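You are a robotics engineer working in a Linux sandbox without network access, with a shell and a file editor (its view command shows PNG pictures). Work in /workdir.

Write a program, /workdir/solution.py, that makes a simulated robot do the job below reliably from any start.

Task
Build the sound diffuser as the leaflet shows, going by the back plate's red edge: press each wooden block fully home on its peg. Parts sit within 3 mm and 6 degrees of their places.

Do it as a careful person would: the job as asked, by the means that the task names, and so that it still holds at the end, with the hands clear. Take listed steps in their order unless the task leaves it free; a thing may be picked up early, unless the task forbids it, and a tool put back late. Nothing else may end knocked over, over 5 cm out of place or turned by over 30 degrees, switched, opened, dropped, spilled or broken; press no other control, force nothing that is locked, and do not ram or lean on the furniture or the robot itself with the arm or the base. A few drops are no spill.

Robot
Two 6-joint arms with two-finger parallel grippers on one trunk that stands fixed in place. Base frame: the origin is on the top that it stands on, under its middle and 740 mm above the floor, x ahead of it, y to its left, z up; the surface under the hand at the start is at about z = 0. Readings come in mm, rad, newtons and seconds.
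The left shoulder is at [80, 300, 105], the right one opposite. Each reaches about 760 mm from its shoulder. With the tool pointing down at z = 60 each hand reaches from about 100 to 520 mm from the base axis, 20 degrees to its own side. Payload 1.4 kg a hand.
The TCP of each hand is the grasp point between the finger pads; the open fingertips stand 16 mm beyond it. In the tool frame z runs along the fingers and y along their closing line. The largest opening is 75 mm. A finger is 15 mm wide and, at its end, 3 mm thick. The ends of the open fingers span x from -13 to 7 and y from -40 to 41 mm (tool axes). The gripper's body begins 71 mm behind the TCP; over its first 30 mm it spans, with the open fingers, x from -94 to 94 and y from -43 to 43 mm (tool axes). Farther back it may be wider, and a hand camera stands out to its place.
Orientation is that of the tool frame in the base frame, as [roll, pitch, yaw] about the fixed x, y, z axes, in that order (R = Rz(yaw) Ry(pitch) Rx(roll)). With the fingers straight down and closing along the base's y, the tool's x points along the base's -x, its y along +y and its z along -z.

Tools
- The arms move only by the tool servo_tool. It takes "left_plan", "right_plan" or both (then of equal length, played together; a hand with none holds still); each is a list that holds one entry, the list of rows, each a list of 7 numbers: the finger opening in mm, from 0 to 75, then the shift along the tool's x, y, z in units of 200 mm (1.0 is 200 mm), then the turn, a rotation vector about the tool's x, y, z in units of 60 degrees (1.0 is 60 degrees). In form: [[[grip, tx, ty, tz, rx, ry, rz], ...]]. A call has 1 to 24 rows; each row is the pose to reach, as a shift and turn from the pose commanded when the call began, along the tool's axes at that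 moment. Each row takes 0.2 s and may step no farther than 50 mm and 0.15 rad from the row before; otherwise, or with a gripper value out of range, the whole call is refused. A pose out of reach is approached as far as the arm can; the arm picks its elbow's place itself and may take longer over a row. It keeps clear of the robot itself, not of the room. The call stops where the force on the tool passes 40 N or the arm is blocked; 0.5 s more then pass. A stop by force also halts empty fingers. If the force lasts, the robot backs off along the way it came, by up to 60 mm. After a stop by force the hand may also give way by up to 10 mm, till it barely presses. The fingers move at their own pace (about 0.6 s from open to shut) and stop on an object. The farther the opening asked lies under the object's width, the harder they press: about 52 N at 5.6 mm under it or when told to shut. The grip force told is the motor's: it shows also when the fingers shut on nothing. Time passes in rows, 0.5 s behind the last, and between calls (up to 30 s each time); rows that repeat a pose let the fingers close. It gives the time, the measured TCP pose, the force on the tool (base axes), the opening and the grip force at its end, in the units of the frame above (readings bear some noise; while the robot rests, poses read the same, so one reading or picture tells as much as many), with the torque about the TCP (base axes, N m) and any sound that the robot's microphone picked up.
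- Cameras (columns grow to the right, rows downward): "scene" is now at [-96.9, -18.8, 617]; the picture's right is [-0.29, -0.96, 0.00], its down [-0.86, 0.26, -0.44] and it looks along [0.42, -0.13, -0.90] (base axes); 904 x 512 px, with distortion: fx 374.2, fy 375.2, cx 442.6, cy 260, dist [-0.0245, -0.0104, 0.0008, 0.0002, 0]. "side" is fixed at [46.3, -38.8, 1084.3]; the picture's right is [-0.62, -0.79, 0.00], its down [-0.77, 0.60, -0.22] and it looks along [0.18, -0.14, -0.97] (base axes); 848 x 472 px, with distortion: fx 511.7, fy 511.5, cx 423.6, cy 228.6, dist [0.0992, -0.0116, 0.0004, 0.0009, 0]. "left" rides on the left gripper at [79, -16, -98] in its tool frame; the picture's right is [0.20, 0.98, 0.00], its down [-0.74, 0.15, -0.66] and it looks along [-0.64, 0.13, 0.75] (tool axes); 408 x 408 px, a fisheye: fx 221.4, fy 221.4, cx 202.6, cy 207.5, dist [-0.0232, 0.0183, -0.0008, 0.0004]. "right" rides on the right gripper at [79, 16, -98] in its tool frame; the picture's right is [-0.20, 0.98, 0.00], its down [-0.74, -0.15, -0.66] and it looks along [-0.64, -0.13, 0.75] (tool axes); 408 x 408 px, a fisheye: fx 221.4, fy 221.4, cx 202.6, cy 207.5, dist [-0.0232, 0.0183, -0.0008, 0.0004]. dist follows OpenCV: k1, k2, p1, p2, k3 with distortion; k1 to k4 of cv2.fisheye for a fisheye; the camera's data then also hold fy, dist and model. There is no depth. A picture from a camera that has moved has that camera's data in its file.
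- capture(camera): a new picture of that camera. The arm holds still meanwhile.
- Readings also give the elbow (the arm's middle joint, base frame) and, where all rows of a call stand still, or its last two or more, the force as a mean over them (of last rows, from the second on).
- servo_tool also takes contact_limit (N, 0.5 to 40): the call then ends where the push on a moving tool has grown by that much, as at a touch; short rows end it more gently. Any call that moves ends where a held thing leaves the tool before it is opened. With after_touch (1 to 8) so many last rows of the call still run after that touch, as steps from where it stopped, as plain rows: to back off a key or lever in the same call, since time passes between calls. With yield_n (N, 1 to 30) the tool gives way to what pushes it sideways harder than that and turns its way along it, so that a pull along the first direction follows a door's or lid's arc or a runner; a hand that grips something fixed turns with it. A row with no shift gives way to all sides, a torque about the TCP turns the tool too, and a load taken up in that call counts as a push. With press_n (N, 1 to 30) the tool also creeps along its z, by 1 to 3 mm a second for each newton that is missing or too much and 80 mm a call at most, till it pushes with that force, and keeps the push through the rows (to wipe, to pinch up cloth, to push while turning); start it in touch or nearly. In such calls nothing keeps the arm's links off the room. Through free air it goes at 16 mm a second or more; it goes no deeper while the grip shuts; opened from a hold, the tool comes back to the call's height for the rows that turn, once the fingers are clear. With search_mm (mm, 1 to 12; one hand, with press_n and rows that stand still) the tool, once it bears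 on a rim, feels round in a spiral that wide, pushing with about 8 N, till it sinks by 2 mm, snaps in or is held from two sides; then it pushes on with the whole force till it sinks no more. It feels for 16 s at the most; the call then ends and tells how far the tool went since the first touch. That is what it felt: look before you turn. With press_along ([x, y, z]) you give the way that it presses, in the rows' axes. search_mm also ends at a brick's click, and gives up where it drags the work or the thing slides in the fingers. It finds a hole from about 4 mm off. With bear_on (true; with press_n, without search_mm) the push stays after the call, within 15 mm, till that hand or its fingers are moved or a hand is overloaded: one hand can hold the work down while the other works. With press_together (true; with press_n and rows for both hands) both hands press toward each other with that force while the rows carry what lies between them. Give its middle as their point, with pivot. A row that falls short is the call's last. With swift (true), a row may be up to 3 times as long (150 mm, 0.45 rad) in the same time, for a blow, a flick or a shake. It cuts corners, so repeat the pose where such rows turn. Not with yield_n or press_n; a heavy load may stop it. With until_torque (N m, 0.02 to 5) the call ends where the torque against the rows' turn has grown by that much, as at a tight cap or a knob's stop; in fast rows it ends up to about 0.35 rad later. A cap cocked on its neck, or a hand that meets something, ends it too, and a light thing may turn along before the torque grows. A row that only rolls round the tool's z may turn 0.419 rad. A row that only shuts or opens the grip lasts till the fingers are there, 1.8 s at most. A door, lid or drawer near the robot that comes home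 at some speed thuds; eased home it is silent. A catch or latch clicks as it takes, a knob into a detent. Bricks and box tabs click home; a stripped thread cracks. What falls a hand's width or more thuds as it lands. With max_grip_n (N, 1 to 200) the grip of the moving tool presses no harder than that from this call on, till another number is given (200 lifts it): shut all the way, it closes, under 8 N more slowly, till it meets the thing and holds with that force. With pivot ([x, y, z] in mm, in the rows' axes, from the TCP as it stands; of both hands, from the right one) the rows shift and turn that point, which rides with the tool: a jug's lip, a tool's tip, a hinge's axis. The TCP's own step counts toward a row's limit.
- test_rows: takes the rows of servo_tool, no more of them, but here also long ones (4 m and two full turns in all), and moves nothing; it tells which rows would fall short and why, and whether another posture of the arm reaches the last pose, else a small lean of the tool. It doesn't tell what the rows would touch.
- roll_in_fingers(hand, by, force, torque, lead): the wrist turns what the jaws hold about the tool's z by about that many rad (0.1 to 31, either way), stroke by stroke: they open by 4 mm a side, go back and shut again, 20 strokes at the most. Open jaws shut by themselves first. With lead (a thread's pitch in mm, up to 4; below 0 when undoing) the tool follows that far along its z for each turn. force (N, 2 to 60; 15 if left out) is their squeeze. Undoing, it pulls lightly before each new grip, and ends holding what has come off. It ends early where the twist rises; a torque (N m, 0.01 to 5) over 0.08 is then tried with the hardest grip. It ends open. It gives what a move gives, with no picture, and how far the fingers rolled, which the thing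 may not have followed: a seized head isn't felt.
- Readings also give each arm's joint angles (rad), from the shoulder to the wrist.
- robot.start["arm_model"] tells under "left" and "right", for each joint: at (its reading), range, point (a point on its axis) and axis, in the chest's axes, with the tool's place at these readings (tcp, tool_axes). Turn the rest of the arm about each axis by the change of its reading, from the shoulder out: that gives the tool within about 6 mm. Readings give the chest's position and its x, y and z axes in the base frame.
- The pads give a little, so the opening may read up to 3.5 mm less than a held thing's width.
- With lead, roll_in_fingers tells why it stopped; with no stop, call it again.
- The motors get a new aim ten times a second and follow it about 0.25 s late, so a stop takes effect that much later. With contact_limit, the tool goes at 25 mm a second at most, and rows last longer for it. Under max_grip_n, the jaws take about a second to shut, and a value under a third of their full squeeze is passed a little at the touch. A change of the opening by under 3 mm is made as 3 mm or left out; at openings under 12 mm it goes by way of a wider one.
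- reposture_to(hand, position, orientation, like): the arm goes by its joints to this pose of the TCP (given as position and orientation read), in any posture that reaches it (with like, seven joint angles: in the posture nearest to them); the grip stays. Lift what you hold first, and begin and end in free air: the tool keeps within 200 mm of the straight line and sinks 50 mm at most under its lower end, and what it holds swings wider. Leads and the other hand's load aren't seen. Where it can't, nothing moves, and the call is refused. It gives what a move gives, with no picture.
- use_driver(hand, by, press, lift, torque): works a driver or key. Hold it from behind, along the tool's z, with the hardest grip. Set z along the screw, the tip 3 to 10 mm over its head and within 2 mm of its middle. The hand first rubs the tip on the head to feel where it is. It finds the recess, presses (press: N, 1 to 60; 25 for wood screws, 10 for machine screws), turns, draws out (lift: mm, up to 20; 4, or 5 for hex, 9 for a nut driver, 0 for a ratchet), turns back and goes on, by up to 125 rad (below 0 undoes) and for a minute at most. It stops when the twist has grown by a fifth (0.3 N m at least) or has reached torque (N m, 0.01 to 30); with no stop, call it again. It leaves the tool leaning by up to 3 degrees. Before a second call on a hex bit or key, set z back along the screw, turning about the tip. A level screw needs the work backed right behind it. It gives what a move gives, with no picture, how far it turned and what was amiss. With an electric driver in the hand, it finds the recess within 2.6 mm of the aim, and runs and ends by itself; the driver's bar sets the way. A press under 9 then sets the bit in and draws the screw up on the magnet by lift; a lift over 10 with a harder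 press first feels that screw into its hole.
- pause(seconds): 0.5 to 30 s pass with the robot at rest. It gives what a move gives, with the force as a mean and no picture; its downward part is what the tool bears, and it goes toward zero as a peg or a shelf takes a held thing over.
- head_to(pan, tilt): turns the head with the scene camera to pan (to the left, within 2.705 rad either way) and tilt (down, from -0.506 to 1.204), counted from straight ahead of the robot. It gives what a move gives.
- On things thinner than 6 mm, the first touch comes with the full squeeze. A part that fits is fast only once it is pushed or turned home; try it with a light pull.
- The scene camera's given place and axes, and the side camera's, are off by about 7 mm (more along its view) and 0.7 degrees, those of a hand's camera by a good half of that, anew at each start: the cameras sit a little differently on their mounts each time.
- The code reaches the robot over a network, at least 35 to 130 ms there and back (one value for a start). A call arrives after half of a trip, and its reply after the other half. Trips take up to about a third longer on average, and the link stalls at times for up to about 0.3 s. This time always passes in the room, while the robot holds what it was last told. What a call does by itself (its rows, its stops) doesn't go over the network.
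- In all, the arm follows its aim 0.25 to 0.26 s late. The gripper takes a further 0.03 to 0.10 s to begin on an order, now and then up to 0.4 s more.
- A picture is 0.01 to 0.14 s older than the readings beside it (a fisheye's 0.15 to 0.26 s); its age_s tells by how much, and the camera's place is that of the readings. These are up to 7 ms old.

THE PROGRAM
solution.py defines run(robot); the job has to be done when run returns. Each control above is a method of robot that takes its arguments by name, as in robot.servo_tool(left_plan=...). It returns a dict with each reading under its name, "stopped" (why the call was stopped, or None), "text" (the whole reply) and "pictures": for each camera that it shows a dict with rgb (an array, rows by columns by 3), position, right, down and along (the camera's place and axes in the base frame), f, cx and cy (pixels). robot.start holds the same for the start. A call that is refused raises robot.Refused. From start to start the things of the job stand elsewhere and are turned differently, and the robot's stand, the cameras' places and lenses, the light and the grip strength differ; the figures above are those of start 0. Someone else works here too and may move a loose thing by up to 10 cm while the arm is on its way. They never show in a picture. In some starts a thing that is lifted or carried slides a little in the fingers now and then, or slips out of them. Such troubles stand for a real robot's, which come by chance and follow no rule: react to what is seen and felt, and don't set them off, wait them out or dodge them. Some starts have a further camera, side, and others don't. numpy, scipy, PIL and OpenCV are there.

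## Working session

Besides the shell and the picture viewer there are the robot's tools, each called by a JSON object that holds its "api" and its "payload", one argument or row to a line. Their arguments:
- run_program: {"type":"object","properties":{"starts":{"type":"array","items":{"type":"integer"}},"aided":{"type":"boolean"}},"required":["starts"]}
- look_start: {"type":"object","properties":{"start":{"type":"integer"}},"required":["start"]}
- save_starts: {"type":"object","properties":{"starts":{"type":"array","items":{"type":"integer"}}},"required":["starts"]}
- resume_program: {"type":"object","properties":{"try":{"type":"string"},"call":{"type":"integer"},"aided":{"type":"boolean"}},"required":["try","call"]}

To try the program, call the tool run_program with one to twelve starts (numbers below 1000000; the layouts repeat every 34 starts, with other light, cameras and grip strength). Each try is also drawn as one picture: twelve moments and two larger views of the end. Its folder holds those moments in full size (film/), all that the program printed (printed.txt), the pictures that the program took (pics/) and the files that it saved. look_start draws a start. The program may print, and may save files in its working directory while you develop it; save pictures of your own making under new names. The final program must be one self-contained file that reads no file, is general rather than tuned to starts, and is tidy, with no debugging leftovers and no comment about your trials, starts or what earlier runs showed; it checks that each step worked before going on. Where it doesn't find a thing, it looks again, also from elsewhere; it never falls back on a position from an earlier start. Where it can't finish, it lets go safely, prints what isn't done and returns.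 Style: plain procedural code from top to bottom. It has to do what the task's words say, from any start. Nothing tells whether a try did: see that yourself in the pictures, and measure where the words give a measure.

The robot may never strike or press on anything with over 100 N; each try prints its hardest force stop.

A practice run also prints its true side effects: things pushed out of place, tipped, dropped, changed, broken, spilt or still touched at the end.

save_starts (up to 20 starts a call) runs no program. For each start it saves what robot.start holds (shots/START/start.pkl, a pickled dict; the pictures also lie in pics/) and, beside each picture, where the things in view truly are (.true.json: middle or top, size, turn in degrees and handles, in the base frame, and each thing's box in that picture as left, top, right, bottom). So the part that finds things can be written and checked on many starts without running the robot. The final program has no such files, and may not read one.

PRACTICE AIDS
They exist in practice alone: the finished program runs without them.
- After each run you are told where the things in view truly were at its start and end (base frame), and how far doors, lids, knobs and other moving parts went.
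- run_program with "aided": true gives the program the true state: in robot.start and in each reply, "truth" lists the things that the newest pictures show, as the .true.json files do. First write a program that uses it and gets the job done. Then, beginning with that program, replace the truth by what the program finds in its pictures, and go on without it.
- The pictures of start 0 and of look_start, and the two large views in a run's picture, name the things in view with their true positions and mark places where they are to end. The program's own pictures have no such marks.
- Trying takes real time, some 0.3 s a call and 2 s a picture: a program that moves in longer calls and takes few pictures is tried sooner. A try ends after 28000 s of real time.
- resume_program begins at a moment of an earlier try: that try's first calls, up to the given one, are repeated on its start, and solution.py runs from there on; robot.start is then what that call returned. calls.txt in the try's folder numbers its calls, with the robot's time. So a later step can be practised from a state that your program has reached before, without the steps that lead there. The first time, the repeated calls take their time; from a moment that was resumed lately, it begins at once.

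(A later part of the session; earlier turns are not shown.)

```bash
cd /workdir && cat src/10_head.py src/20_kin.py src/25_room.py
```

```text
"""Build the sound diffuser: press fifteen wooden blocks onto the pegs of the back plate.

Units are mm and rad. Poses are 4x4 matrices in the base frame. A block's own z runs from its
socket to its top. All things are modelled as boxes, whose edges are fitted to the pictures.
"""
import functools

import cv2
import numpy as np
from scipy.spatial.transform import Rotation

# ---------------------------------------------------------------- the kit

# The leaflet's steps in their order, and its view from above (red edge at the bottom).
STEPS = ("beige", "orange", "teal", "brown")
DESIGN = (("beige", "teal", "brown", "teal"),
          ("brown", None, "orange", "beige"),
          ("teal", "beige", "brown", "orange"),
          ("orange", "brown", "beige", "teal"))
LENGTH = {"beige": 25.0, "orange": 50.0, "teal": 75.0, "brown": 100.0}
SIDE = 41.6
PITCH = 45.0
CELLS = [(r, c) for r in range(4) for c in range(4) if DESIGN[r][c]]
PEG_XY = {(r, c): np.array([1.5 - r, 1.5 - c]) * PITCH for r, c in CELLS}
PEG_HALF, PLATE_HALF, STRIP = 7.7, 98.7, 8.0
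BOARD_HALF = (135.0, 370.0)
BOARD_TOP, PLATE_TOP, PEG_HEIGHT = 12.0, 30.9, 10.1
LEAFLET_SIZE, LEAFLET_LEAN = (420.0, 297.0), 0.468

# Colours as seen beside the grey board: mean and spread of redness, yellowness and lightness.
MATERIALS = {
    "beige": ((0.057, 0.41, 0.10), (0.030, 0.065, 0.50)),
    "orange": ((0.410, 0.67, -0.45), (0.065, 0.140, 0.50)),
    "teal": ((-0.680, -0.03, -0.45), (0.150, 0.080, 0.55)),
    "brown": ((0.318, 0.28, -0.70), (0.048, 0.090, 0.50)),
    "red": ((0.950, 0.04, -0.45), (0.140, 0.080, 0.45)),
    "board": ((0.000, 0.00, 0.00), (0.030, 0.060, 0.45)),
    "plate": ((0.050, -0.01, -0.85), (0.040, 0.070, 0.40)),
    "table": ((0.193, 0.43, -0.25), (0.026, 0.060, 0.45)),
}
MATERIAL_INDEX = {name: i for i, name in enumerate(MATERIALS)}

EX, EY, EZ = np.eye(3)
DEG = np.pi / 180


# ---------------------------------------------------------------- geometry

def rot(vector):
    return cv2.Rodrigues(np.asarray(vector, float))[0]


def rotvec(matrix):
    return Rotation.from_matrix(matrix).as_rotvec()


def frame(rotation, position):
    pose = np.eye(4)
    pose[:3, :3] = rotation
    pose[:3, 3] = position
    return pose


def shift(vector):
    return frame(np.eye(3), vector)


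def inv(pose):
    return frame(pose[:3, :3].T, -pose[:3, :3].T @ pose[:3, 3])


def apply(pose, points):
    return points @ pose[:3, :3].T + pose[:3, 3]


def apply_each(poses, points):
    return points @ poses[:, :3, :3].transpose(0, 2, 1) + poses[:, None, :3, 3]


def nudge(pose, step):
    """Shift a pose and turn it about its own origin, both along the base axes."""
    return frame(rot(step[3:]) @ pose[:3, :3], pose[:3, 3] + step[:3])


def offset(to, origin):
    """The step that nudges one pose onto another."""
    return np.r_[to[:3, 3] - origin[:3, 3], rotvec(to[:3, :3] @ origin[:3, :3].T)]


def distance(pose, other):
    return np.linalg.norm(pose[..., :3, 3] - other[..., :3, 3], axis=-1)


def spread(shifts, degrees, axes=np.eye(3)):
    """Covariance of a pose from its standard deviations along the given axes."""
    both = np.kron(np.eye(2), axes)
    return both @ np.diag(np.r_[np.ones(3) * shifts, np.ones(3) * degrees * DEG] ** 2) @ both.T


def make_box(kind, pose, half, cov=None):
    return {"kind": kind, "pose": pose, "half": np.array(half, float), "cov": cov}


def make_block(kind, pose, cov=None):
    return make_box(kind, pose, (SIDE / 2, SIDE / 2, LENGTH[kind] / 2 - 0.15), cov)


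def span_box(kind, origin, low, high):
    low, high = np.array(low, float), np.array(high, float)
    return make_box(kind, origin @ shift((low + high) / 2), (high - low) / 2)


def corners(box):
    signs = np.array([(x, y, z) for x in (-1, 1) for y in (-1, 1) for z in (-1, 1)])
    return apply(box["pose"], signs * box["half"])


def stack(boxes):
    return np.array([b["pose"] for b in boxes]), np.array([b["half"] for b in boxes])


def ray_entry(eye, points, boxes):
    """Where the ray from the eye to each point enters each box, as a fraction of the way."""
    poses, halves = stack(boxes)
    origin = np.einsum("nij,ni->jn", poses[:, :3, :3], eye - poses[:, :3, 3])
    near, far = 0.0, np.inf
    for axis in range(3):
        way = (points - eye) @ poses[:, :3, axis].T + 1e-9
        middle, reach = -origin[axis] / way, (halves[:, axis] + 0.2) / np.abs(way)
        near, far = np.maximum(near, middle - reach), np.minimum(far, middle + reach)
    return np.where(near < far, near, np.inf)


def box_distance(points, box):
    """Signed distance of points from a box."""
    excess = np.abs((points - box["pose"][:3, 3]) @ box["pose"][:3, :3]) - box["half"]
    x, y, z = excess[..., 0], excess[..., 1], excess[..., 2]
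    outside = np.sqrt(np.maximum(x, 0) ** 2 + np.maximum(y, 0) ** 2 + np.maximum(z, 0) ** 2)
    return outside + np.minimum(np.maximum(np.maximum(x, y), z), 0)


# ---------------------------------------------------------------- the arms

HANDS = ("right", "left")
ARM_BASE = {"left": np.array([60.0, 300.0, 0.0]), "right": np.array([60.0, -300.0, 0.0])}
SHOULDER_OUT, SHOULDER_UP = 20.0, 105.1
UPPER_ARM, FOREARM, FOREARM_BEND, WRIST_LINK = 264.0, 252.25, 0.2402, 74.1
WRIST_IN_TOOL = np.array([-44.2, 0.0, -166.3])
JOINT_RANGE = np.array([[-2.3, 2.3], [-1.536, 2.059], [0.035, 3.054],
                        [-1.536, 1.536], [-1.536, 1.536], [-2.059, 2.059]])


def arm_chain(hand, joints):
    """Tool pose, and shoulder, elbow, pitch joint, wrist centre and wrist motor, for rows of joint angles."""
    q = np.asarray(joints, float)[..., None]
    out = np.cos(q[..., 0, :]) * EX + np.sin(q[..., 0, :]) * EY
    across = np.cos(q[..., 0, :]) * EY - np.sin(q[..., 0, :]) * EX
    bend = q[..., 1, :] + q[..., 2, :]
    upper, fore, link = (np.sin(a) * out + np.cos(a) * EZ
                         for a in (q[..., 1, :], bend - FOREARM_BEND, bend + q[..., 3, :]))
    shoulder = ARM_BASE[hand] + SHOULDER_OUT * out + SHOULDER_UP * EZ
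    elbow = shoulder + UPPER_ARM * upper
    pitch = elbow + FOREARM * fore
    wrist = pitch + WRIST_LINK * link
    cos, sin = np.cos(q[..., 4, :]), np.sin(q[..., 4, :])
    x, y, z = np.cross(across, link), cos * across - sin * link, cos * link + sin * across
    cos, sin = np.cos(q[..., 5, :]), np.sin(q[..., 5, :])
    tool = np.zeros(q.shape[:-2] + (4, 4))
    tool[..., 3, 3] = 1
    tool[..., :3, :3] = np.stack([cos * x + sin * y, cos * y - sin * x, z], -1)
    tool[..., :3, 3] = wrist - tool[..., :3, :3] @ WRIST_IN_TOOL
    return tool, (shoulder, elbow, pitch, wrist, wrist - 44 * x)


def fk(hand, joints):
    return arm_chain(hand, joints)[0]


def ik(hand, tool):
    """Joint angles for tool poses; a pose out of reach gets an elbow angle out of range."""
    x, y, z = (tool[..., :3, i] for i in range(3))
    wrist = tool[..., :3, 3] + tool[..., :3, :3] @ WRIST_IN_TOOL - ARM_BASE[hand]
    swing = np.arctan2(wrist[..., 1], wrist[..., 0])
    cos, sin = np.cos(swing), np.sin(swing)
    link = np.arctan2(z[..., 0] * cos + z[..., 1] * sin, z[..., 2]) % (2 * np.pi)
    yaw = np.arcsin(np.clip(z[..., 1] * cos - z[..., 0] * sin, -1, 1))
    level = np.stack([np.cos(link) * cos, np.cos(link) * sin, -np.sin(link)], -1)
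    roll = np.arctan2(-(y * level).sum(-1), (x * level).sum(-1))
    out = np.hypot(wrist[..., 0], wrist[..., 1]) - WRIST_LINK * np.sin(link) - SHOULDER_OUT
    up = wrist[..., 2] - WRIST_LINK * np.cos(link) - SHOULDER_UP
    stretch = (out ** 2 + up ** 2 - UPPER_ARM ** 2 - FOREARM ** 2) / (2 * UPPER_ARM * FOREARM)
    fold = np.arccos(np.clip(stretch, -1, 1))
    lean = np.arctan2(out, up) - np.arctan2(FOREARM * np.sin(fold), UPPER_ARM + FOREARM * np.cos(fold))
    elbow = np.where(np.abs(stretch) < 1, fold + FOREARM_BEND, -9.0)
    return np.stack([swing, lean, elbow, link - lean - elbow, yaw, roll], -1)


def joint_room(joints):
    """How far the joints are from the nearest end of their ranges."""
    return np.minimum(joints - JOINT_RANGE[:, 0], JOINT_RANGE[:, 1] - joints).min(-1)


def jacobian(hand, joints, local=np.eye(4)):
    """Step of a frame that rides on the tool per unit of each joint angle."""
    poses = fk(hand, joints + np.vstack([np.zeros(6), np.eye(6) * 1e-4])) @ local
    turns = rotvec(poses[1:, :3, :3] @ poses[0, :3, :3].T)
    return np.hstack([poses[1:, :3, 3] - poses[0, :3, 3], turns]).T / 1e-4


def tool_axes(heading, lean):
    """Fingers down, leaning by an angle toward the heading, with the camera behind them."""
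    return rot(heading * EZ) @ rot(-lean * EY) @ np.diag([-1.0, 1.0, -1.0])


# ---------------------------------------------------------------- keeping clear of things

# Balls that fill the gripper, as x, y, z and radius in the tool frame; a finger's y counts from its pad.
FINGER_BALLS = np.array([(x, r - 0.5, z, r) for z, r, xs in (
    (14, 2.0, (-9, -2, 5)), (5, 3.5, (-11, -3, 4)), (-6, 4.5, (-17, -7, 3)), (-20, 7.0, (-23, -11, 1)),
    (-37, 10.0, (-31, -17, -2)), (-56, 13.0, (-39, -22, -5)), (-74, 14.0, (-44, -24, -5))) for x in xs])
BODY_BALLS = np.array([(x, y, -83, 19) for x in (-78, -55, -32, -8) for y in (-27, 0, 27)]
                      + [(x, y, -58, 9) for x in (-87, -66, -45) for y in (-36, -12, 12, 36)]
                      + [(-44, 0, -112, 34), (-44, 0, -140, 34), (-44, 0, -166, 38)])
POLE_TOP = np.array([-70.0, 0.0, 620.0])
CAMERA_BALLS = np.array([(79, 16, -98, 22), (52, 16, -104, 15), (24, 16, -104, 15)])


def hand_balls(hand, width, held=None):
    finger = FINGER_BALLS + (0, width / 2, 0, 0)
    camera = CAMERA_BALLS * (1, 1 if hand == "right" else -1, 1, 1)
    load = [] if held is None else [block_balls(held)]
    return np.vstack([finger, finger * (1, -1, 1, 1), BODY_BALLS, camera] + load)


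def segment_distance(points, start, end):
    way, reach = (end - start)[..., None, :], points - start[..., None, :]
    part = np.clip((reach * way).sum(-1) / (way * way).sum(-1), 0, 1)
    return np.linalg.norm(reach - part[..., None] * way, axis=-1)


def block_balls(block):
    reach = block["half"] - 5
    levels = np.linspace(-reach[2], reach[2], int(reach[2] / 15) + 2)
    points = [(x, y, z) for x in (-reach[0], reach[0]) for y in (-reach[1], reach[1]) for z in levels]
    return np.c_[apply(block["pose"], np.array(points)), np.full(len(points), 7.0)]


def ball_room(points, radii, boxes):
    """Least distance from the boxes and the table, for each row of balls."""
    room = (points[..., 2] - radii).min(-1)
    middle = points.mean(-2)
    size = (np.linalg.norm(points - middle[:, None], axis=-1) + radii).max(-1)
    lowest = room.copy()
    for box in boxes:
        top = box["pose"][2, 3] + np.abs(box["pose"][2, :3]) @ box["half"]
        near = np.nonzero((lowest < top + 30) & (box_distance(middle, box) < size + 30))[0]
        room[near] = np.minimum(room[near], (box_distance(points[near], box) - radii).min(-1))
    return room


def arm_points(hand, joints, balls):
    """For rows of joint angles, the hand's balls, points along the limbs, and shoulder and elbow."""
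    tool, (shoulder, elbow, pitch, wrist, motor) = arm_chain(hand, joints)
    limbs = ([shoulder + (elbow - shoulder) * t for t in (0.4, 0.7, 1)]
             + [elbow + (pitch - elbow) * t for t in (0.25, 0.5, 0.75, 1)] + [(pitch + wrist) / 2, motor])
    return apply_each(tool, balls[:, :3]), np.stack(limbs, 1), shoulder, elbow


def arm_room(arm, joints, width, boxes, held=None):
    """For rows of joint angles, the arm's least distance from the boxes and the table."""
    balls, moved = hand_balls(arm["hand"], width, held), base_shift(arm)[:3, 3]
    hand, limbs, _, _ = arm_points(arm["hand"], joints, balls)
    return np.minimum(ball_room(hand + moved, balls[:, 3], boxes), ball_room(limbs + moved, 42.0, boxes))


def own_room(arm, joints, width, held=None):
    """For rows of joint angles, about how far the arm is from where the robot stops it short of itself."""
    balls, foot = hand_balls(arm["hand"], width, held), ARM_BASE[arm["hand"]]
    hand, limbs, shoulder, elbow = arm_points(arm["hand"], joints - arm["errors"][:6], balls)
    girth = np.minimum(balls[:, 3], 10) + np.maximum(balls[:, 3] - 22, 0)
    parts = ((shoulder, elbow, 52), (foot, foot + SHOULDER_UP * EZ, 67), (0 * EZ, 100 * EZ, 55), (100 * EZ, POLE_TOP, 45))
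    return np.min([(segment_distance(hand, start, end) - girth).min(1) - gap for start, end, gap in parts]
                  + [segment_distance(limbs, 100 * EZ, POLE_TOP).min(1) - 85], 0)


def reach_room(arm, joints):
    """How far the joints are from their stops, and from a stretched elbow or a folded wrist."""
    read = joints - arm["errors"][:6]
    return np.min([joint_room(read), read[..., 2] - FOREARM_BEND - 0.3, 1.4 - np.abs(read[..., 4])], 0)


def arm_boxes(arm, joints):
    """Boxes round an arm: its foot, three for the hand, then its limbs."""
    tool, (shoulder, elbow, pitch, wrist, motor) = arm_chain(arm["hand"], joints)
    across = np.cross(elbow - shoulder, pitch - elbow)
    across /= np.linalg.norm(across)
    boxes = [span_box("robot", shift(ARM_BASE[arm["hand"]]), (-42, -42, 0), (42, 42, 130)),
             span_box("robot", tool, (-96, -55, -200), (10, 55, -50)),
             span_box("robot", tool, (-50, -55, -50), (8, 55, 16)),
             span_box("robot", tool, (10, -35, -120), (100, 35, -78))]
    for start, end, pieces in ((shoulder, elbow, 3), (elbow, pitch, 3), (pitch, wrist, 1), (wrist, motor, 1)):
        way = (end - start) / np.linalg.norm(end - start)
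        axes, half = np.c_[np.cross(across, way), across, way], np.linalg.norm(end - start) / pieces / 2 + 25
        for i in range(pieces):
            boxes.append(make_box("robot", frame(axes, start + (end - start) * (i + 0.5) / pieces), (42, 46, half)))
    return [dict(box, pose=base_shift(arm) @ box["pose"]) for box in boxes]


def fittings(plate):
    """The cleats that hold the back plate, and its hangers."""
    cleats = [span_box("brown", plate, np.r_[np.minimum(a, b), BOARD_TOP], np.r_[np.maximum(a, b), 22])
              for sign in ((1, 1), (1, -1), (-1, 1), (-1, -1))
              for a, b in np.array([((100, 70), (111, 111)), ((70, 100), (111, 111))]) * sign]
    return cleats + [span_box("beige", plate, (100, y - 12, BOARD_TOP), (123, y + 12, 24)) for y in (-61, 61)]


def board_box(plate):
    return span_box("board", plate, (-BOARD_HALF[0], -BOARD_HALF[1], 0), BOARD_HALF + (BOARD_TOP,))


def fixtures(job):
    """All that stands on the table but for the loose blocks, with the zone past the board's right end."""
    plate = job["plate"]
    return [board_box(plate), span_box("plate", plate, (-111, -111, 0), (123, 111, 24)),
            span_box("zone", plate, (-180, -700, 0), (200, -BOARD_HALF[1] - 22, 125)), job["leaflet"]
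            ] + built_boxes(job)


def obstacles(job, left_out=None):
    """What the arms have to keep clear of; until the blocks are found, that is all they might fill."""
    if not job["surveyed"]:
        return fixtures(job) + [span_box("zone", job["plate"], (-160, -400, 0), (160, 400, 115))]
    return fixtures(job) + [b for b in job["blocks"] if b is not left_out]


def built_boxes(job):
    """The back plate with its free pegs and the blocks that are home."""
    return (plate_boxes(job["plate"], [cell for cell in CELLS if cell not in job["done"]])
            + [make_block(DESIGN[r][c], seat_pose(job, (r, c))) for r, c in job["done"]])


def seat_pose(job, cell):
    return job["plate"] @ shift(np.r_[PEG_XY[cell], PLATE_TOP + LENGTH[DESIGN[cell[0]][cell[1]]] / 2])


def leaflet_box(x, y, yaw):
    """The leaflet, from the middle of its lower edge."""
    face = frame(rot(yaw * EZ) @ rot(LEAFLET_LEAN * EY), (x, y, 0))
    return span_box("leaflet", face, (-5, -LEAFLET_SIZE[0] / 2, 0), (100, LEAFLET_SIZE[0] / 2, LEAFLET_SIZE[1]))
```

```bash
cd /workdir && cat src/40_arm.py src/55_survey.py
```

```text
# ---------------------------------------------------------------- moving an arm

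# An arm's errors: joint offsets, sag, wind-up under the motors' push, camera mount, base shift.
ERROR_MEAN = np.r_[np.zeros(12), np.full(6, 0.25), np.zeros(8)]
ERROR_SIGMA = np.r_[np.full(6, 2.0 * DEG), np.array([0.01, 1, 1, 1.5, 1.5, 1]) * DEG, np.full(6, 0.2),
                    np.full(3, 2.5), np.full(3, 0.4 * DEG), np.full(2, 11.0)]
ERROR_WANDER = np.array([0.2, 0.3, 0.3, 0.6, 0.6, 0.6]) * DEG
# How far a joint's aim has to lead it, forward and backward, and by how many rows the wrist lags the arm.
FRICTION = np.array([[0.33, 0.8, 0.72, 0.72, 0.62, 0.52], [0.38, 0.95, 1.2, 0.8, 0.66, 0.54]]) * DEG
LAG = np.array([0, 0, 0, 0.65, 0.65, 0.6])
PARKED = {"left": frame(tool_axes(20 * DEG, 25 * DEG), (310, 390, 200)),
          "right": frame(tool_axes(-85 * DEG, 25 * DEG), (83, -565, 200))}


def read_pose(reply, hand):
    return frame(Rotation.from_euler("xyz", reply[hand + "_orientation"]).as_matrix(), reply[hand + "_position"])


def make_arm(start, hand):
    read = read_pose(start, hand)
    return {"hand": hand, "aim": read, "read": read, "grip": 75.0, "width": start[hand + "_width"],
            "mount": inv(read) @ make_view(start["pictures"][hand])["pose"], "held": None, "white": None,
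            "errors": ERROR_MEAN.copy(), "cov": np.diag(ERROR_SIGMA ** 2), "friction": FRICTION.copy(),
            "parked": ik(hand, PARKED[hand]), "way": np.zeros(6), "aim_lost": False}


def take_readings(job, reply):
    for arm in job["arms"].values():
        read = read_pose(reply, arm["hand"])
        moved = np.abs(ik(arm["hand"], read) - ik(arm["hand"], arm["read"]))
        arm["cov"][:6, :6] += np.diag(ERROR_WANDER ** 2 * np.minimum(moved.sum() / 2 + moved * 5, 1))
        arm["read"], arm["width"] = read, reply[arm["hand"] + "_width"]
        arm["force"] = np.array(reply[arm["hand"] + "_contact_force"])
    job["snaps"] += "snap" in str(reply.get("heard"))
    return reply


def motor_push(arm):
    """How far the joints' aims lie beyond their readings."""
    return ik(arm["hand"], arm["aim"]) - ik(arm["hand"], arm["read"])


def joint_errors(arm, joints, push, errors):
    weight = jacobian(arm["hand"], joints, shift((-44, 0, -70)))[2] / (300, 300, 300, 150, 100, 100)
    return errors[:6] + errors[6:12] * weight - errors[12:18] * push


def true_joints(arm, errors=None):
    joints = ik(arm["hand"], arm["read"])
    push = np.clip(motor_push(arm), -3 * DEG, 3 * DEG)
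    return joints + joint_errors(arm, joints, push, arm["errors"] if errors is None else errors)


def base_shift(arm):
    return shift(np.r_[arm["errors"][24:], 0])


def true_tool(arm):
    return base_shift(arm) @ fk(arm["hand"], true_joints(arm))


def true_mount(arm):
    return nudge(arm["mount"], arm["errors"][18:24])


def joints_for(arm, tool):
    return ik(arm["hand"], inv(base_shift(arm)) @ tool)


def camera_guess(arm):
    """Where the hand's camera should be, and how that depends on the arm's errors."""
    def camera(errors):
        return (shift(np.r_[errors[24:], 0]) @ fk(arm["hand"], true_joints(arm, errors))
                @ nudge(arm["mount"], errors[18:24]))
    pose = camera(arm["errors"])
    steps = np.diag(ERROR_SIGMA * 0.01)
    return pose, np.array([offset(camera(arm["errors"] + s), pose) / s.sum() for s in steps]).T


def learn_errors(arm, slopes, miss, prior, posterior):
    """Update the arm's errors from a miss and its covariances before and after it was measured."""
    gain = arm["cov"] @ slopes.T @ np.linalg.inv(prior)
    mount = true_mount(arm)
    arm["errors"] = arm["errors"] + gain @ miss
    arm["cov"] = arm["cov"] - gain @ (prior - posterior) @ gain.T
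    if arm["held"] is not None:
        arm["held"]["pose"] = true_mount(arm) @ inv(mount) @ arm["held"]["pose"]


def in_range(arm, joints):
    """The tool's poses for joint angles that are kept within their ranges."""
    return fk(arm["hand"], np.clip(joints, JOINT_RANGE[:, 0], JOINT_RANGE[:, 1]))


def aims_along(arm, path):
    """The poses to command so that the joints follow a path in spite of errors, friction and lag."""
    here, push, aims = true_joints(arm), np.clip(motor_push(arm), -2 * DEG, 2 * DEG), []
    padded = np.vstack([here, path, path[-1]])
    arm["way"] = np.zeros(6)
    for joints, speed in zip(path, (padded[2:] - padded[:-2]) / 2):
        way = np.sign(joints - here) * (np.abs(joints - here) > 0.08 * DEG)
        needed = np.maximum(np.where(way > 0, *arm["friction"]), np.minimum(way * push, 1.6 * DEG))
        push, here = np.where(way != 0, way * needed, push), np.where(way != 0, joints, here)
        arm["way"] = np.where(way != 0, way, arm["way"])
        aims.append(here - joint_errors(arm, here, push, arm["errors"]) + push + LAG * speed)
    return in_range(arm, np.array(aims))


def between(start, end, stride, angle, eased=False):
    """Poses along the straight way between two poses, without the first."""
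    step = offset(end, start)
    count = int(max(np.linalg.norm(step[:3]) / stride, np.linalg.norm(step[3:]) / angle)) + 1
    parts = np.arange(1, count) / count
    if eased:
        parts = parts - 0.1 * np.sin(2 * np.pi * parts)
    return [nudge(start, step * part) for part in parts] + [end]


def as_rows(arm, poses):
    steps = [inv(arm["aim"]) @ pose for pose in poses]
    rows = [[float(arm["grip"])] + (s[:3, 3] / 200).tolist() + (rotvec(s[:3, :3]) / (60 * DEG)).tolist() for s in steps]
    return {arm["hand"] + "_plan": [rows]}


def test_aims(job, arm, aims):
    """What the robot says about going through some poses."""
    return job["robot"].test_rows(**as_rows(arm, aims[-24:]))["text"]


def play(job, arm, aims):
    """Send poses to the arm as rows. Tells whether they ran without a stop."""
    poses = [arm["aim"]]
    for aim in aims:
        poses += between(poses[-1], aim, 48, 0.145)
    for first in range(1, len(poses), 24):
        reply = take_readings(job, job["robot"].servo_tool(**as_rows(arm, poses[first:first + 24])))
        arm["aim"] = poses[first:first + 24][-1]
        if reply["stopped"] or "out of reach" in reply["text"]:
            arm["aim"], arm["aim_lost"] = arm["read"], True
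            if not reply["stopped"]:
                retake_aim(job, arm)
            return not reply["stopped"]
    return True


def follow(job, arm, path, rest):
    """Move the joints along a path and wait for some rows. Tells whether the arm went unhindered."""
    if len(path) > 18:
        return follow(job, arm, path[:len(path) // 2], 1) and follow(job, arm, path[len(path) // 2:], rest)
    before = ik(arm["hand"], arm["read"])
    ran = play(job, arm, aims_along(arm, list(path) + [path[-1]] * rest))
    if not ran or np.abs(true_joints(arm) - path[-1]).max() > 0.2:
        return False
    needed = arm["way"] * motor_push(arm)
    slid = (np.abs(ik(arm["hand"], arm["read"]) - before) > 0.1 * DEG) & (needed > 0) & (needed < 1.8 * DEG)
    if rest > 1:
        arm["friction"] += 0.35 * (needed - arm["friction"]) * slid * (arm["way"] == [[1], [-1]])
    return True


def glide(job, arm, tool, stride=15.0, rest=2):
    """Move the tool in a straight line."""
    path = joints_for(arm, np.array(between(true_tool(arm), tool, stride, 0.07, True)))
    return joint_room(path).min() > -0.15 and follow(job, arm, path, rest)


def set_grip(job, arm, width):
    arm["grip"] = width
    return play(job, arm, [arm["aim"]])


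def retake_aim(job, arm):
    """Give the motors their aim anew where it is no longer what the rows have added up to."""
    if arm["aim_lost"] or np.abs(motor_push(arm)).max() > 2.5 * DEG:
        pose = arm["read"]
        try:
            take_readings(job, job["robot"].reposture_to(
                hand=arm["hand"], position=pose[:3, 3].tolist(),
                orientation=Rotation.from_matrix(pose[:3, :3]).as_euler("xyz").tolist()))
            arm["aim"], arm["aim_lost"] = pose, False
        except job["robot"].Refused:
            arm["aim_lost"] = True


def other_arm(job, arm):
    return job["arms"][HANDS[1 - HANDS.index(arm["hand"])]]


def find_route(job, arm, goal, boxes):
    """Rows of joint angles from here to the goal that keep clear of the boxes; None if there are none."""
    start = true_joints(arm)
    blend = np.array([np.interp(np.linspace(0, 1, 41), (0, 0.25, 0.75, 1), k) for k in np.eye(4)]).T
    knots = start + np.outer((0, 0.25, 0.75, 1), goal - start)
    limits = JOINT_RANGE + arm["errors"][:6, None] + (0.06, -0.06)
    opening, ramp = max(arm["width"], arm["grip"]), 2 * np.arange(41)
    for width, count in ((0, 1), (1, 50), (0.6, 40), (0.35, 30), (1.3, 90), (0.7, 60), (0.35, 60)):
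        tries = np.tile(knots, (count, 1, 1))
        noise = job["random"].standard_normal((count - 1, 3, 6)) * (0.15, 0.2, 0.2, 0.25, 0.2, 0.2)
        tries[1:, 1:3] += width * (noise[:, :1] + 0.7 * noise[:, 1:] - (0, 0.12, 0.1, 0.1, 0, 0)
                                   + job["random"].normal(0, 0.12, (count - 1, 2, 1)) * (goal - start))
        tries[:, 1:3] = np.clip(tries[:, 1:3], limits[:, 0], limits[:, 1])
        paths = (blend @ tries).reshape(-1, 6)
        spare = np.min([arm_room(arm, paths, opening, boxes, arm["held"]), own_room(arm, paths, opening, arm["held"]) + 12,
                        400 * reach_room(arm, paths) + 10], 0).reshape(count, -1)
        wanted = np.minimum(np.minimum(spare[0, 0], spare[0, -1]), 22) - 2
        lack = np.maximum(np.minimum(np.minimum(spare[0, 0] + ramp, spare[0, -1] + ramp[::-1]), 28) - spare, 0)
        length = np.linalg.norm(np.diff(tries, axis=1), axis=2).sum(1)
        best = (length + 0.3 * lack.max(1) + lack.mean(1)).argmin()
        knots = tries[best]
        if lack[best].max() < 6 and spare[best].min() > wanted and width < 1:
            break
    if spare[best].min() < min(wanted, 8):
        return None
    path = [start]
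    for a, b in zip(knots, knots[1:]):
        tools = fk(arm["hand"], np.linspace(a, b, 9))
        steps = np.array([offset(q, p) for p, q in zip(tools, tools[1:])]).reshape(-1, 2, 3)
        count = int(8 * (np.linalg.norm(steps, axis=2) / (40, 0.12)).max()) + 1
        path += list(np.linspace(a, b, count + 1)[1:])
    return path[1:]


def travel(job, arm, tool, rest=3):
    """Take the tool through free air to a pose. Tells whether it got there."""
    retake_aim(job, arm)
    idle = other_arm(job, arm)
    path = find_route(job, arm, joints_for(arm, tool), obstacles(job) + arm_boxes(idle, true_joints(idle)))
    return path is not None and follow(job, arm, path, rest) and distance(true_tool(arm), tool) < 30


def is_parked(arm):
    return np.linalg.norm(arm["read"][:3, 3] - PARKED[arm["hand"]][:3, 3]) < 60


def park(job, arm):
    return is_parked(arm) or travel(job, arm, base_shift(arm) @ PARKED[arm["hand"]], 1)


SIDESTEPS = np.array([0 * EX] + [far * rot(way * DEG * EZ) @ EX for far in (12, 24) for way in range(0, 360, 30)])


def step_out(job, arm):
    """Where the robot's own body is close to the way up, lift the tool slantwise away from it."""
    tools = np.array([[shift(h * EZ + side * min(h / 25, 1)) @ true_tool(arm) for h in (8, 16, 25, 45, 70)]
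                      for side in SIDESTEPS])
    joints = joints_for(arm, tools).reshape(-1, 6)
    own = own_room(arm, joints, arm["width"], arm["held"]).reshape(len(tools), -1)
    room = arm_room(arm, joints, arm["width"], obstacles(job), arm["held"]).reshape(len(tools), -1)
    best = ((np.minimum(own, 14) + 2 * np.minimum(room, 4)).mean(1) - 0.05 * np.linalg.norm(SIDESTEPS, axis=1)).argmax()
    if best and own[0].min() < 10:
        glide(job, arm, tools[best, 2], 6, 1)


def rise(job, arm, height):
    """Lift the tool straight up by a height, or as far as the arm allows."""
    tool = true_tool(arm)
    tools = np.array([shift(h * EZ) @ tool for h in np.linspace(height, 0, 12)])
    able = reach_room(arm, joints_for(arm, tools)) > min(0.03, reach_room(arm, true_joints(arm)) - 0.01)
    return glide(job, arm, tools[able.argmax()], 25, 0)


def survey(job, views):
    """Find the loose blocks anew in the given views and in new ones from the head and from both hands."""
    job["surveyed"] = False
    for arm in job["arms"].values():
        if true_tool(arm)[2, 3] < 150:
            rise(job, arm, 170 - true_tool(arm)[2, 3])
        park(job, arm)
    scene = scene_view(job)
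    if scene:
        job["leaflet"], views = find_leaflet(scene, job["plate"]), views + [scene]
    job["blocks"] = find_blocks(job, views)
    for count, hand in enumerate(("left", "right", "right", "right", "left", "right")):
        views = next_lookout(job, job["arms"][hand], views)
        job["blocks"] = find_blocks(job, views)
        if count >= 2 and len(job["blocks"]) + len(job["done"]) == len(CELLS):
            break
    for block in job["blocks"]:
        for view in views:
            note_socket(view, block, built_boxes(job) + [b for b in job["blocks"] if b is not block])
    job["surveyed"] = True
    return views


def inspect_ends(job, block):
    """Look at an end of a block to learn where its socket is, and at other doubtful ends on the way."""
    blocks = [b for b in job["blocks"] if b["socket"] < 1]
    points, normals = (np.concatenate(part) for part in zip(*map(end_faces, blocks)))
    weights = np.repeat([1 if b is block else 0.25 for b in blocks], 2)
    worth, tool, arm = max([find_lookout(job, arm, points, normals, weights) + (arm,) for arm in job["arms"].values()],
                           key=lambda choice: choice[0] * (0.6 if is_parked(choice[2]) else 1))
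    block["inspected"] += 1
    if worth > 0 and park(job, other_arm(job, arm)) and travel(job, arm, tool):
        look(job, arm)


def begin(robot):
    """Find the back plate and the leaflet; None if they aren't to be seen."""
    job = {"robot": robot, "arms": {hand: make_arm(robot.start, hand) for hand in HANDS}, "plate": None,
           "blocks": [], "done": [], "unsure": [], "avoid": [], "snaps": 0, "surveyed": False,
           "random": np.random.default_rng(0)}
    for pan, tilt in ((-0.3, 1.05), (0.1, 1.1), (-0.6, 1.0), (0.5, 1.0), (0.0, 0.8)):
        take_readings(job, robot.head_to(pan=pan, tilt=tilt))
        view = scene_view(job)
        if view:
            job["leaflet"] = find_leaflet(view, job["plate"])
            return job
    return None
```

```bash
cd /workdir && cat src/60_plan.py
```

```text
# ---------------------------------------------------------------- choosing grasps and places

PICK_WIDTH, RELEASE_WIDTH = 60.0, 53.0
LEANS = np.arange(-180, 180, 10) * DEG
QUARTERS = np.array([frame(rot(k * 90 * DEG * EZ), (0, 0, 0)) for k in range(4)])
# A block that is hard to get at may be gripped higher and askew; the pads then square it.
SKEWS = np.array([(0, 0, z, x * DEG, y * DEG, yaw * DEG) for z in (0, 7) for yaw in (0, 8, -8, 16, -16, 24, -24)
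                  for x, y in ((0, 0), (10, 0), (-10, 0), (0, 10), (0, -10))])
SKEW_COSTS = np.abs(SKEWS) @ (0, 0, 0.1, 6, 6, 4) + 0.6 * SKEWS.any(1)


@functools.lru_cache(maxsize=None)
def grasp_table(kind):
    """Tool poses in a block's frame, at its top, middle and socket and from all round, and their costs."""
    end = LENGTH[kind] / 2 - min(10, LENGTH[kind] / 4)
    tools = np.array([frame(tool_axes(0, lean), (0, 0, z)) @ shift((0, 0, -8)) for z in (end, 0, -end) for lean in LEANS])
    balls = np.vstack([BODY_BALLS, CAMERA_BALLS])
    room = (box_distance(apply_each(tools, balls[:, :3]), make_block(kind, np.eye(4))) - balls[:, 3]).min(1)
    inward = np.sign(tools[:, 2, 3].round(3)) * np.tile(np.cos(LEANS), 3)
    return tools, np.where((room > 8) & (inward > -0.4), np.exp(-room / 8) + 0.1 * (inward != 0) * (1 - inward), np.inf)


def tool_costs(job, arm, tools, width, boxes, lift, margin=0.5):
    """Cost of each tool pose, reached from straight above: it grows as room runs short."""
    idle = other_arm(job, arm)
    boxes = boxes + [dict(box, half=box["half"] + 10) for box in arm_boxes(idle, idle["parked"])]
    costs = np.full(tools.shape[:-2], np.inf)
    able = (tools[..., 2, 2] < -0.3) & (np.abs(tools[..., 2, 1]) < 0.45)
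    joints = joints_for(arm, tools[able])
    slack = np.minimum(reach_room(arm, joints), reach_room(arm, joints_for(arm, shift(lift * EZ) @ tools[able])) + 0.02)
    enough = slack > 0.06 + 0.02 * margin
    able[able], joints, slack = enough, joints[enough], slack[enough]
    room, own = arm_room(arm, joints, width, boxes), own_room(arm, joints, width)
    cost = (2 * np.exp(-np.clip(room, 0, 30) / 3) + np.exp(-slack / 0.1) + 0.4 * (1 + tools[able][:, 2, 2])
            + 1.5 * np.exp(-np.maximum(own, 0) / 8) + 0.4 * np.maximum(-own, 0))
    for hand, failed, reach, penalty in job["avoid"]:
        if hand == arm["hand"]:
            cost[np.abs(joints - failed).max(1) < reach] += penalty
    costs[able] = np.where((room > margin) & (own > 2 * margin - 11), cost, np.inf)
    return costs


def grasp_costs(job, kind, poses, boxes):
    """Costs of holding a block that rests in the given poses, by pose, quarter turn, and hand with grasp."""
    grasps, own_costs = grasp_table(kind)
    usable = np.isfinite(own_costs)
    tools = poses[:, None, None] @ QUARTERS[:, None] @ grasps[usable]
    costs = np.full((len(poses), 4, len(HANDS), len(grasps)), np.inf)
    for i, hand in enumerate(HANDS):
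        costs[:, :, i, usable] = tool_costs(job, job["arms"][hand], tools, PICK_WIDTH, boxes, 40) + own_costs[usable]
    return costs.reshape(len(poses), 4, -1)


def entry_height(job, cell):
    """How far above its seat a block is clear of its neighbours and its peg."""
    heights = [LENGTH[DESIGN[r][c]] for r, c in job["done"] if max(abs(r - cell[0]), abs(c - cell[1])) == 1]
    return max(heights + [PEG_HEIGHT])


def seat_costs(job, cell, boxes):
    """Costs of pressing a block home, by quarter turn and hand with grasp."""
    grasps = grasp_table(DESIGN[cell[0]][cell[1]])[0]
    usable = np.nonzero((LEANS > -15 * DEG) & (LEANS < 45 * DEG))[0]
    tools = seat_pose(job, cell) @ QUARTERS[:, None] @ grasps[usable]
    costs = np.full((4, len(HANDS), len(grasps)), np.inf)
    for i, hand in enumerate(HANDS):
        far = np.linalg.norm(tools[..., :2, 3] - ARM_BASE[hand][:2], axis=-1) / 470
        costs[:, i, usable] = (tool_costs(job, job["arms"][hand], tools, RELEASE_WIDTH, boxes, entry_height(job, cell) + 15)
                               + far ** 4 + 0.5 * (LEANS[usable] - 15 * DEG) ** 2)
    return costs.reshape(4, -1)


def resting_poses(job, kind, boxes, lying):
    """Free places on the board where a block can stand, or also lie."""
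    x, y = np.meshgrid(np.arange(-95, 96, 10.0), np.arange(-330, 331, 10.0))
    points = apply(job["plate"], np.c_[x.ravel(), y.ravel(), np.full(x.size, BOARD_TOP + 10)])
    things = [box for box in boxes if box["kind"] != "board"]
    free = np.min([box_distance(points, box) for box in things], 0)
    turns = [(rot(yaw * DEG * EZ), LENGTH[kind] / 2) for yaw in (0, 30, 60)]
    turns += [(rot(yaw * DEG * EZ) @ rot(90 * DEG * EY), SIDE / 2) for yaw in range(0, 360, 30) if lying]
    poses = []
    while free.max() > 42:
        spot = points[np.where(free > 42, np.minimum(free, 100), 0).argmax()]
        free[np.linalg.norm(points - spot, axis=1) < 55] = 0
        poses += [frame(axes, np.r_[spot[:2], BOARD_TOP + height]) for axes, height in turns]
    poses = np.array(poses).reshape(-1, 4, 4)
    points = apply_each(poses, block_balls(make_block(kind, np.eye(4)))[:, :3])
    room = np.min([box_distance(points, box).min(1) - 7 for box in things], 0)
    on_board = (np.abs(apply(inv(job["plate"]), points)[..., :2]) < np.array(BOARD_HALF) - 12).all((1, 2))
    return poses[(room > 12) & on_board]


def pick_costs(job, block, boxes, askew):
    """Costs of taking a block, by skew with quarter turn, and hand with grasp."""
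    poses = np.array([nudge(block["pose"], skew) for skew in (SKEWS if askew else SKEWS[:1])])
    costs = grasp_costs(job, block["kind"], poses, boxes) + SKEW_COSTS[:len(poses), None, None]
    return costs.reshape(4 * len(poses), -1)


def make_move(block, picks, choice, target, places, cost, cell=None):
    """A move of one block with the chosen hand and grasp, in the best quarter turns."""
    grasps = grasp_table(block["kind"])[0]
    skew, turn = divmod(picks[:, choice].argmin(), 4)
    return {"block": block, "hand": HANDS[choice // len(grasps)], "skew": SKEWS[skew], "cell": cell, "cost": cost,
            "grasp": QUARTERS[turn] @ grasps[choice % len(grasps)],
            "target": target @ QUARTERS[places[:, choice].argmin()] @ inv(QUARTERS[turn])}


def cheapest(moves):
    return min(moves + [{"cost": np.inf}], key=lambda move: move["cost"])


def plan_block(job, block, cell, stops, askew):
    """First move of the cheapest way of a block to a cell, putting it down at most so often on the way."""
    kind, boxes = block["kind"], obstacles(job, block)
    picks, seats = pick_costs(job, block, boxes, askew), seat_costs(job, cell, boxes)
    pick, to_go = picks.min(0), seats.min(0)
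    if stops and np.isfinite(pick).any():
        poses = resting_poses(job, kind, boxes, stops > 2)
        if len(poses):
            rests = grasp_costs(job, kind, poses, boxes)
            rest = rests.min(1)
            for _ in range(stops):
                by_way_of = rest + 0.8 + (rest + to_go).min(1)[:, None]
                to_go = np.minimum(seats.min(0), by_way_of.min(0))
    choice = (pick + to_go).argmin()
    cost = pick[choice] + to_go[choice]
    if to_go[choice] < seats[:, choice].min():
        spot = by_way_of[:, choice].argmin()
        return make_move(block, picks, choice, poses[spot], rests[spot], cost)
    return make_move(block, picks, choice, seat_pose(job, cell), seats, cost, cell)


def plan_aside(job, block, place):
    """The cheapest move of a block away from a place."""
    boxes = obstacles(job, block)
    poses = resting_poses(job, block["kind"], boxes, True)
    poses = poses[distance(poses, place) > 130]
    if not len(poses):
        return cheapest([])
    picks, rests = pick_costs(job, block, boxes, True), grasp_costs(job, block["kind"], poses, boxes)
    totals = picks.min(0) + rests.min(1) + 0.7 * (poses[:, 2, 2] < 0.5)[:, None]
    spot, choice = np.unravel_index(totals.argmin(), totals.shape)
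    return make_move(block, picks, choice, poses[spot], rests[spot], totals.min())


def plan_move(job, cell):
    """The next move toward filling a cell; its cost is infinite if there is none."""
    kind, seat = DESIGN[cell[0]][cell[1]], seat_pose(job, cell)
    shaft = make_box("zone", seat, (SIDE / 2 + 3, SIDE / 2 + 3, 200))
    in_the_way = [b for b in job["blocks"] if box_distance(apply(b["pose"], lattice(5) * b["half"]), shaft).min() < 0]
    wanted = [b for b in in_the_way or job["blocks"] if b["kind"] == kind]
    if len(in_the_way) > 1 or not wanted:
        return cheapest([plan_aside(job, block, seat) for block in in_the_way])
    best = cheapest([])
    for stops, askew, enough in ((0, False, 1.6), (2, False, 2.8), (3, False, 3.8), (3, True, 5.5)):
        best = cheapest([best] + [plan_block(job, block, cell, stops, askew) for block in wanted])
        if best["cost"] < enough:
            return best
    for block in wanted:
        for other in job["blocks"]:
            place = min(block["pose"], seat, key=lambda pose: distance(pose, other["pose"]))
            if other is not block and distance(place, other["pose"]) < 150:
                rest = dict(job, blocks=[b for b in job["blocks"] if b is not other])
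                later = plan_block(rest, block, cell, 3, True)["cost"] + 0.8
                if later < best["cost"]:
                    aside = plan_aside(job, other, place)
                    best = cheapest([best, dict(aside, cost=aside["cost"] + later)])
    return best


def plan_put_down(job, arm):
    """The easiest place to put down the block in a hand, as it is held; None if there is none."""
    boxes = obstacles(job)
    poses = (resting_poses(job, arm["held"]["kind"], boxes, True)[:, None] @ QUARTERS).reshape(-1, 4, 4)
    poses = np.concatenate([poses, poses @ FLIP])
    costs = tool_costs(job, arm, poses @ inv(arm["held"]["pose"]), PICK_WIDTH, boxes, 40) + 0.7 * (1 - poses[:, 2, 2])
    return poses[costs.argmin()] if np.isfinite(costs).any() else None
```

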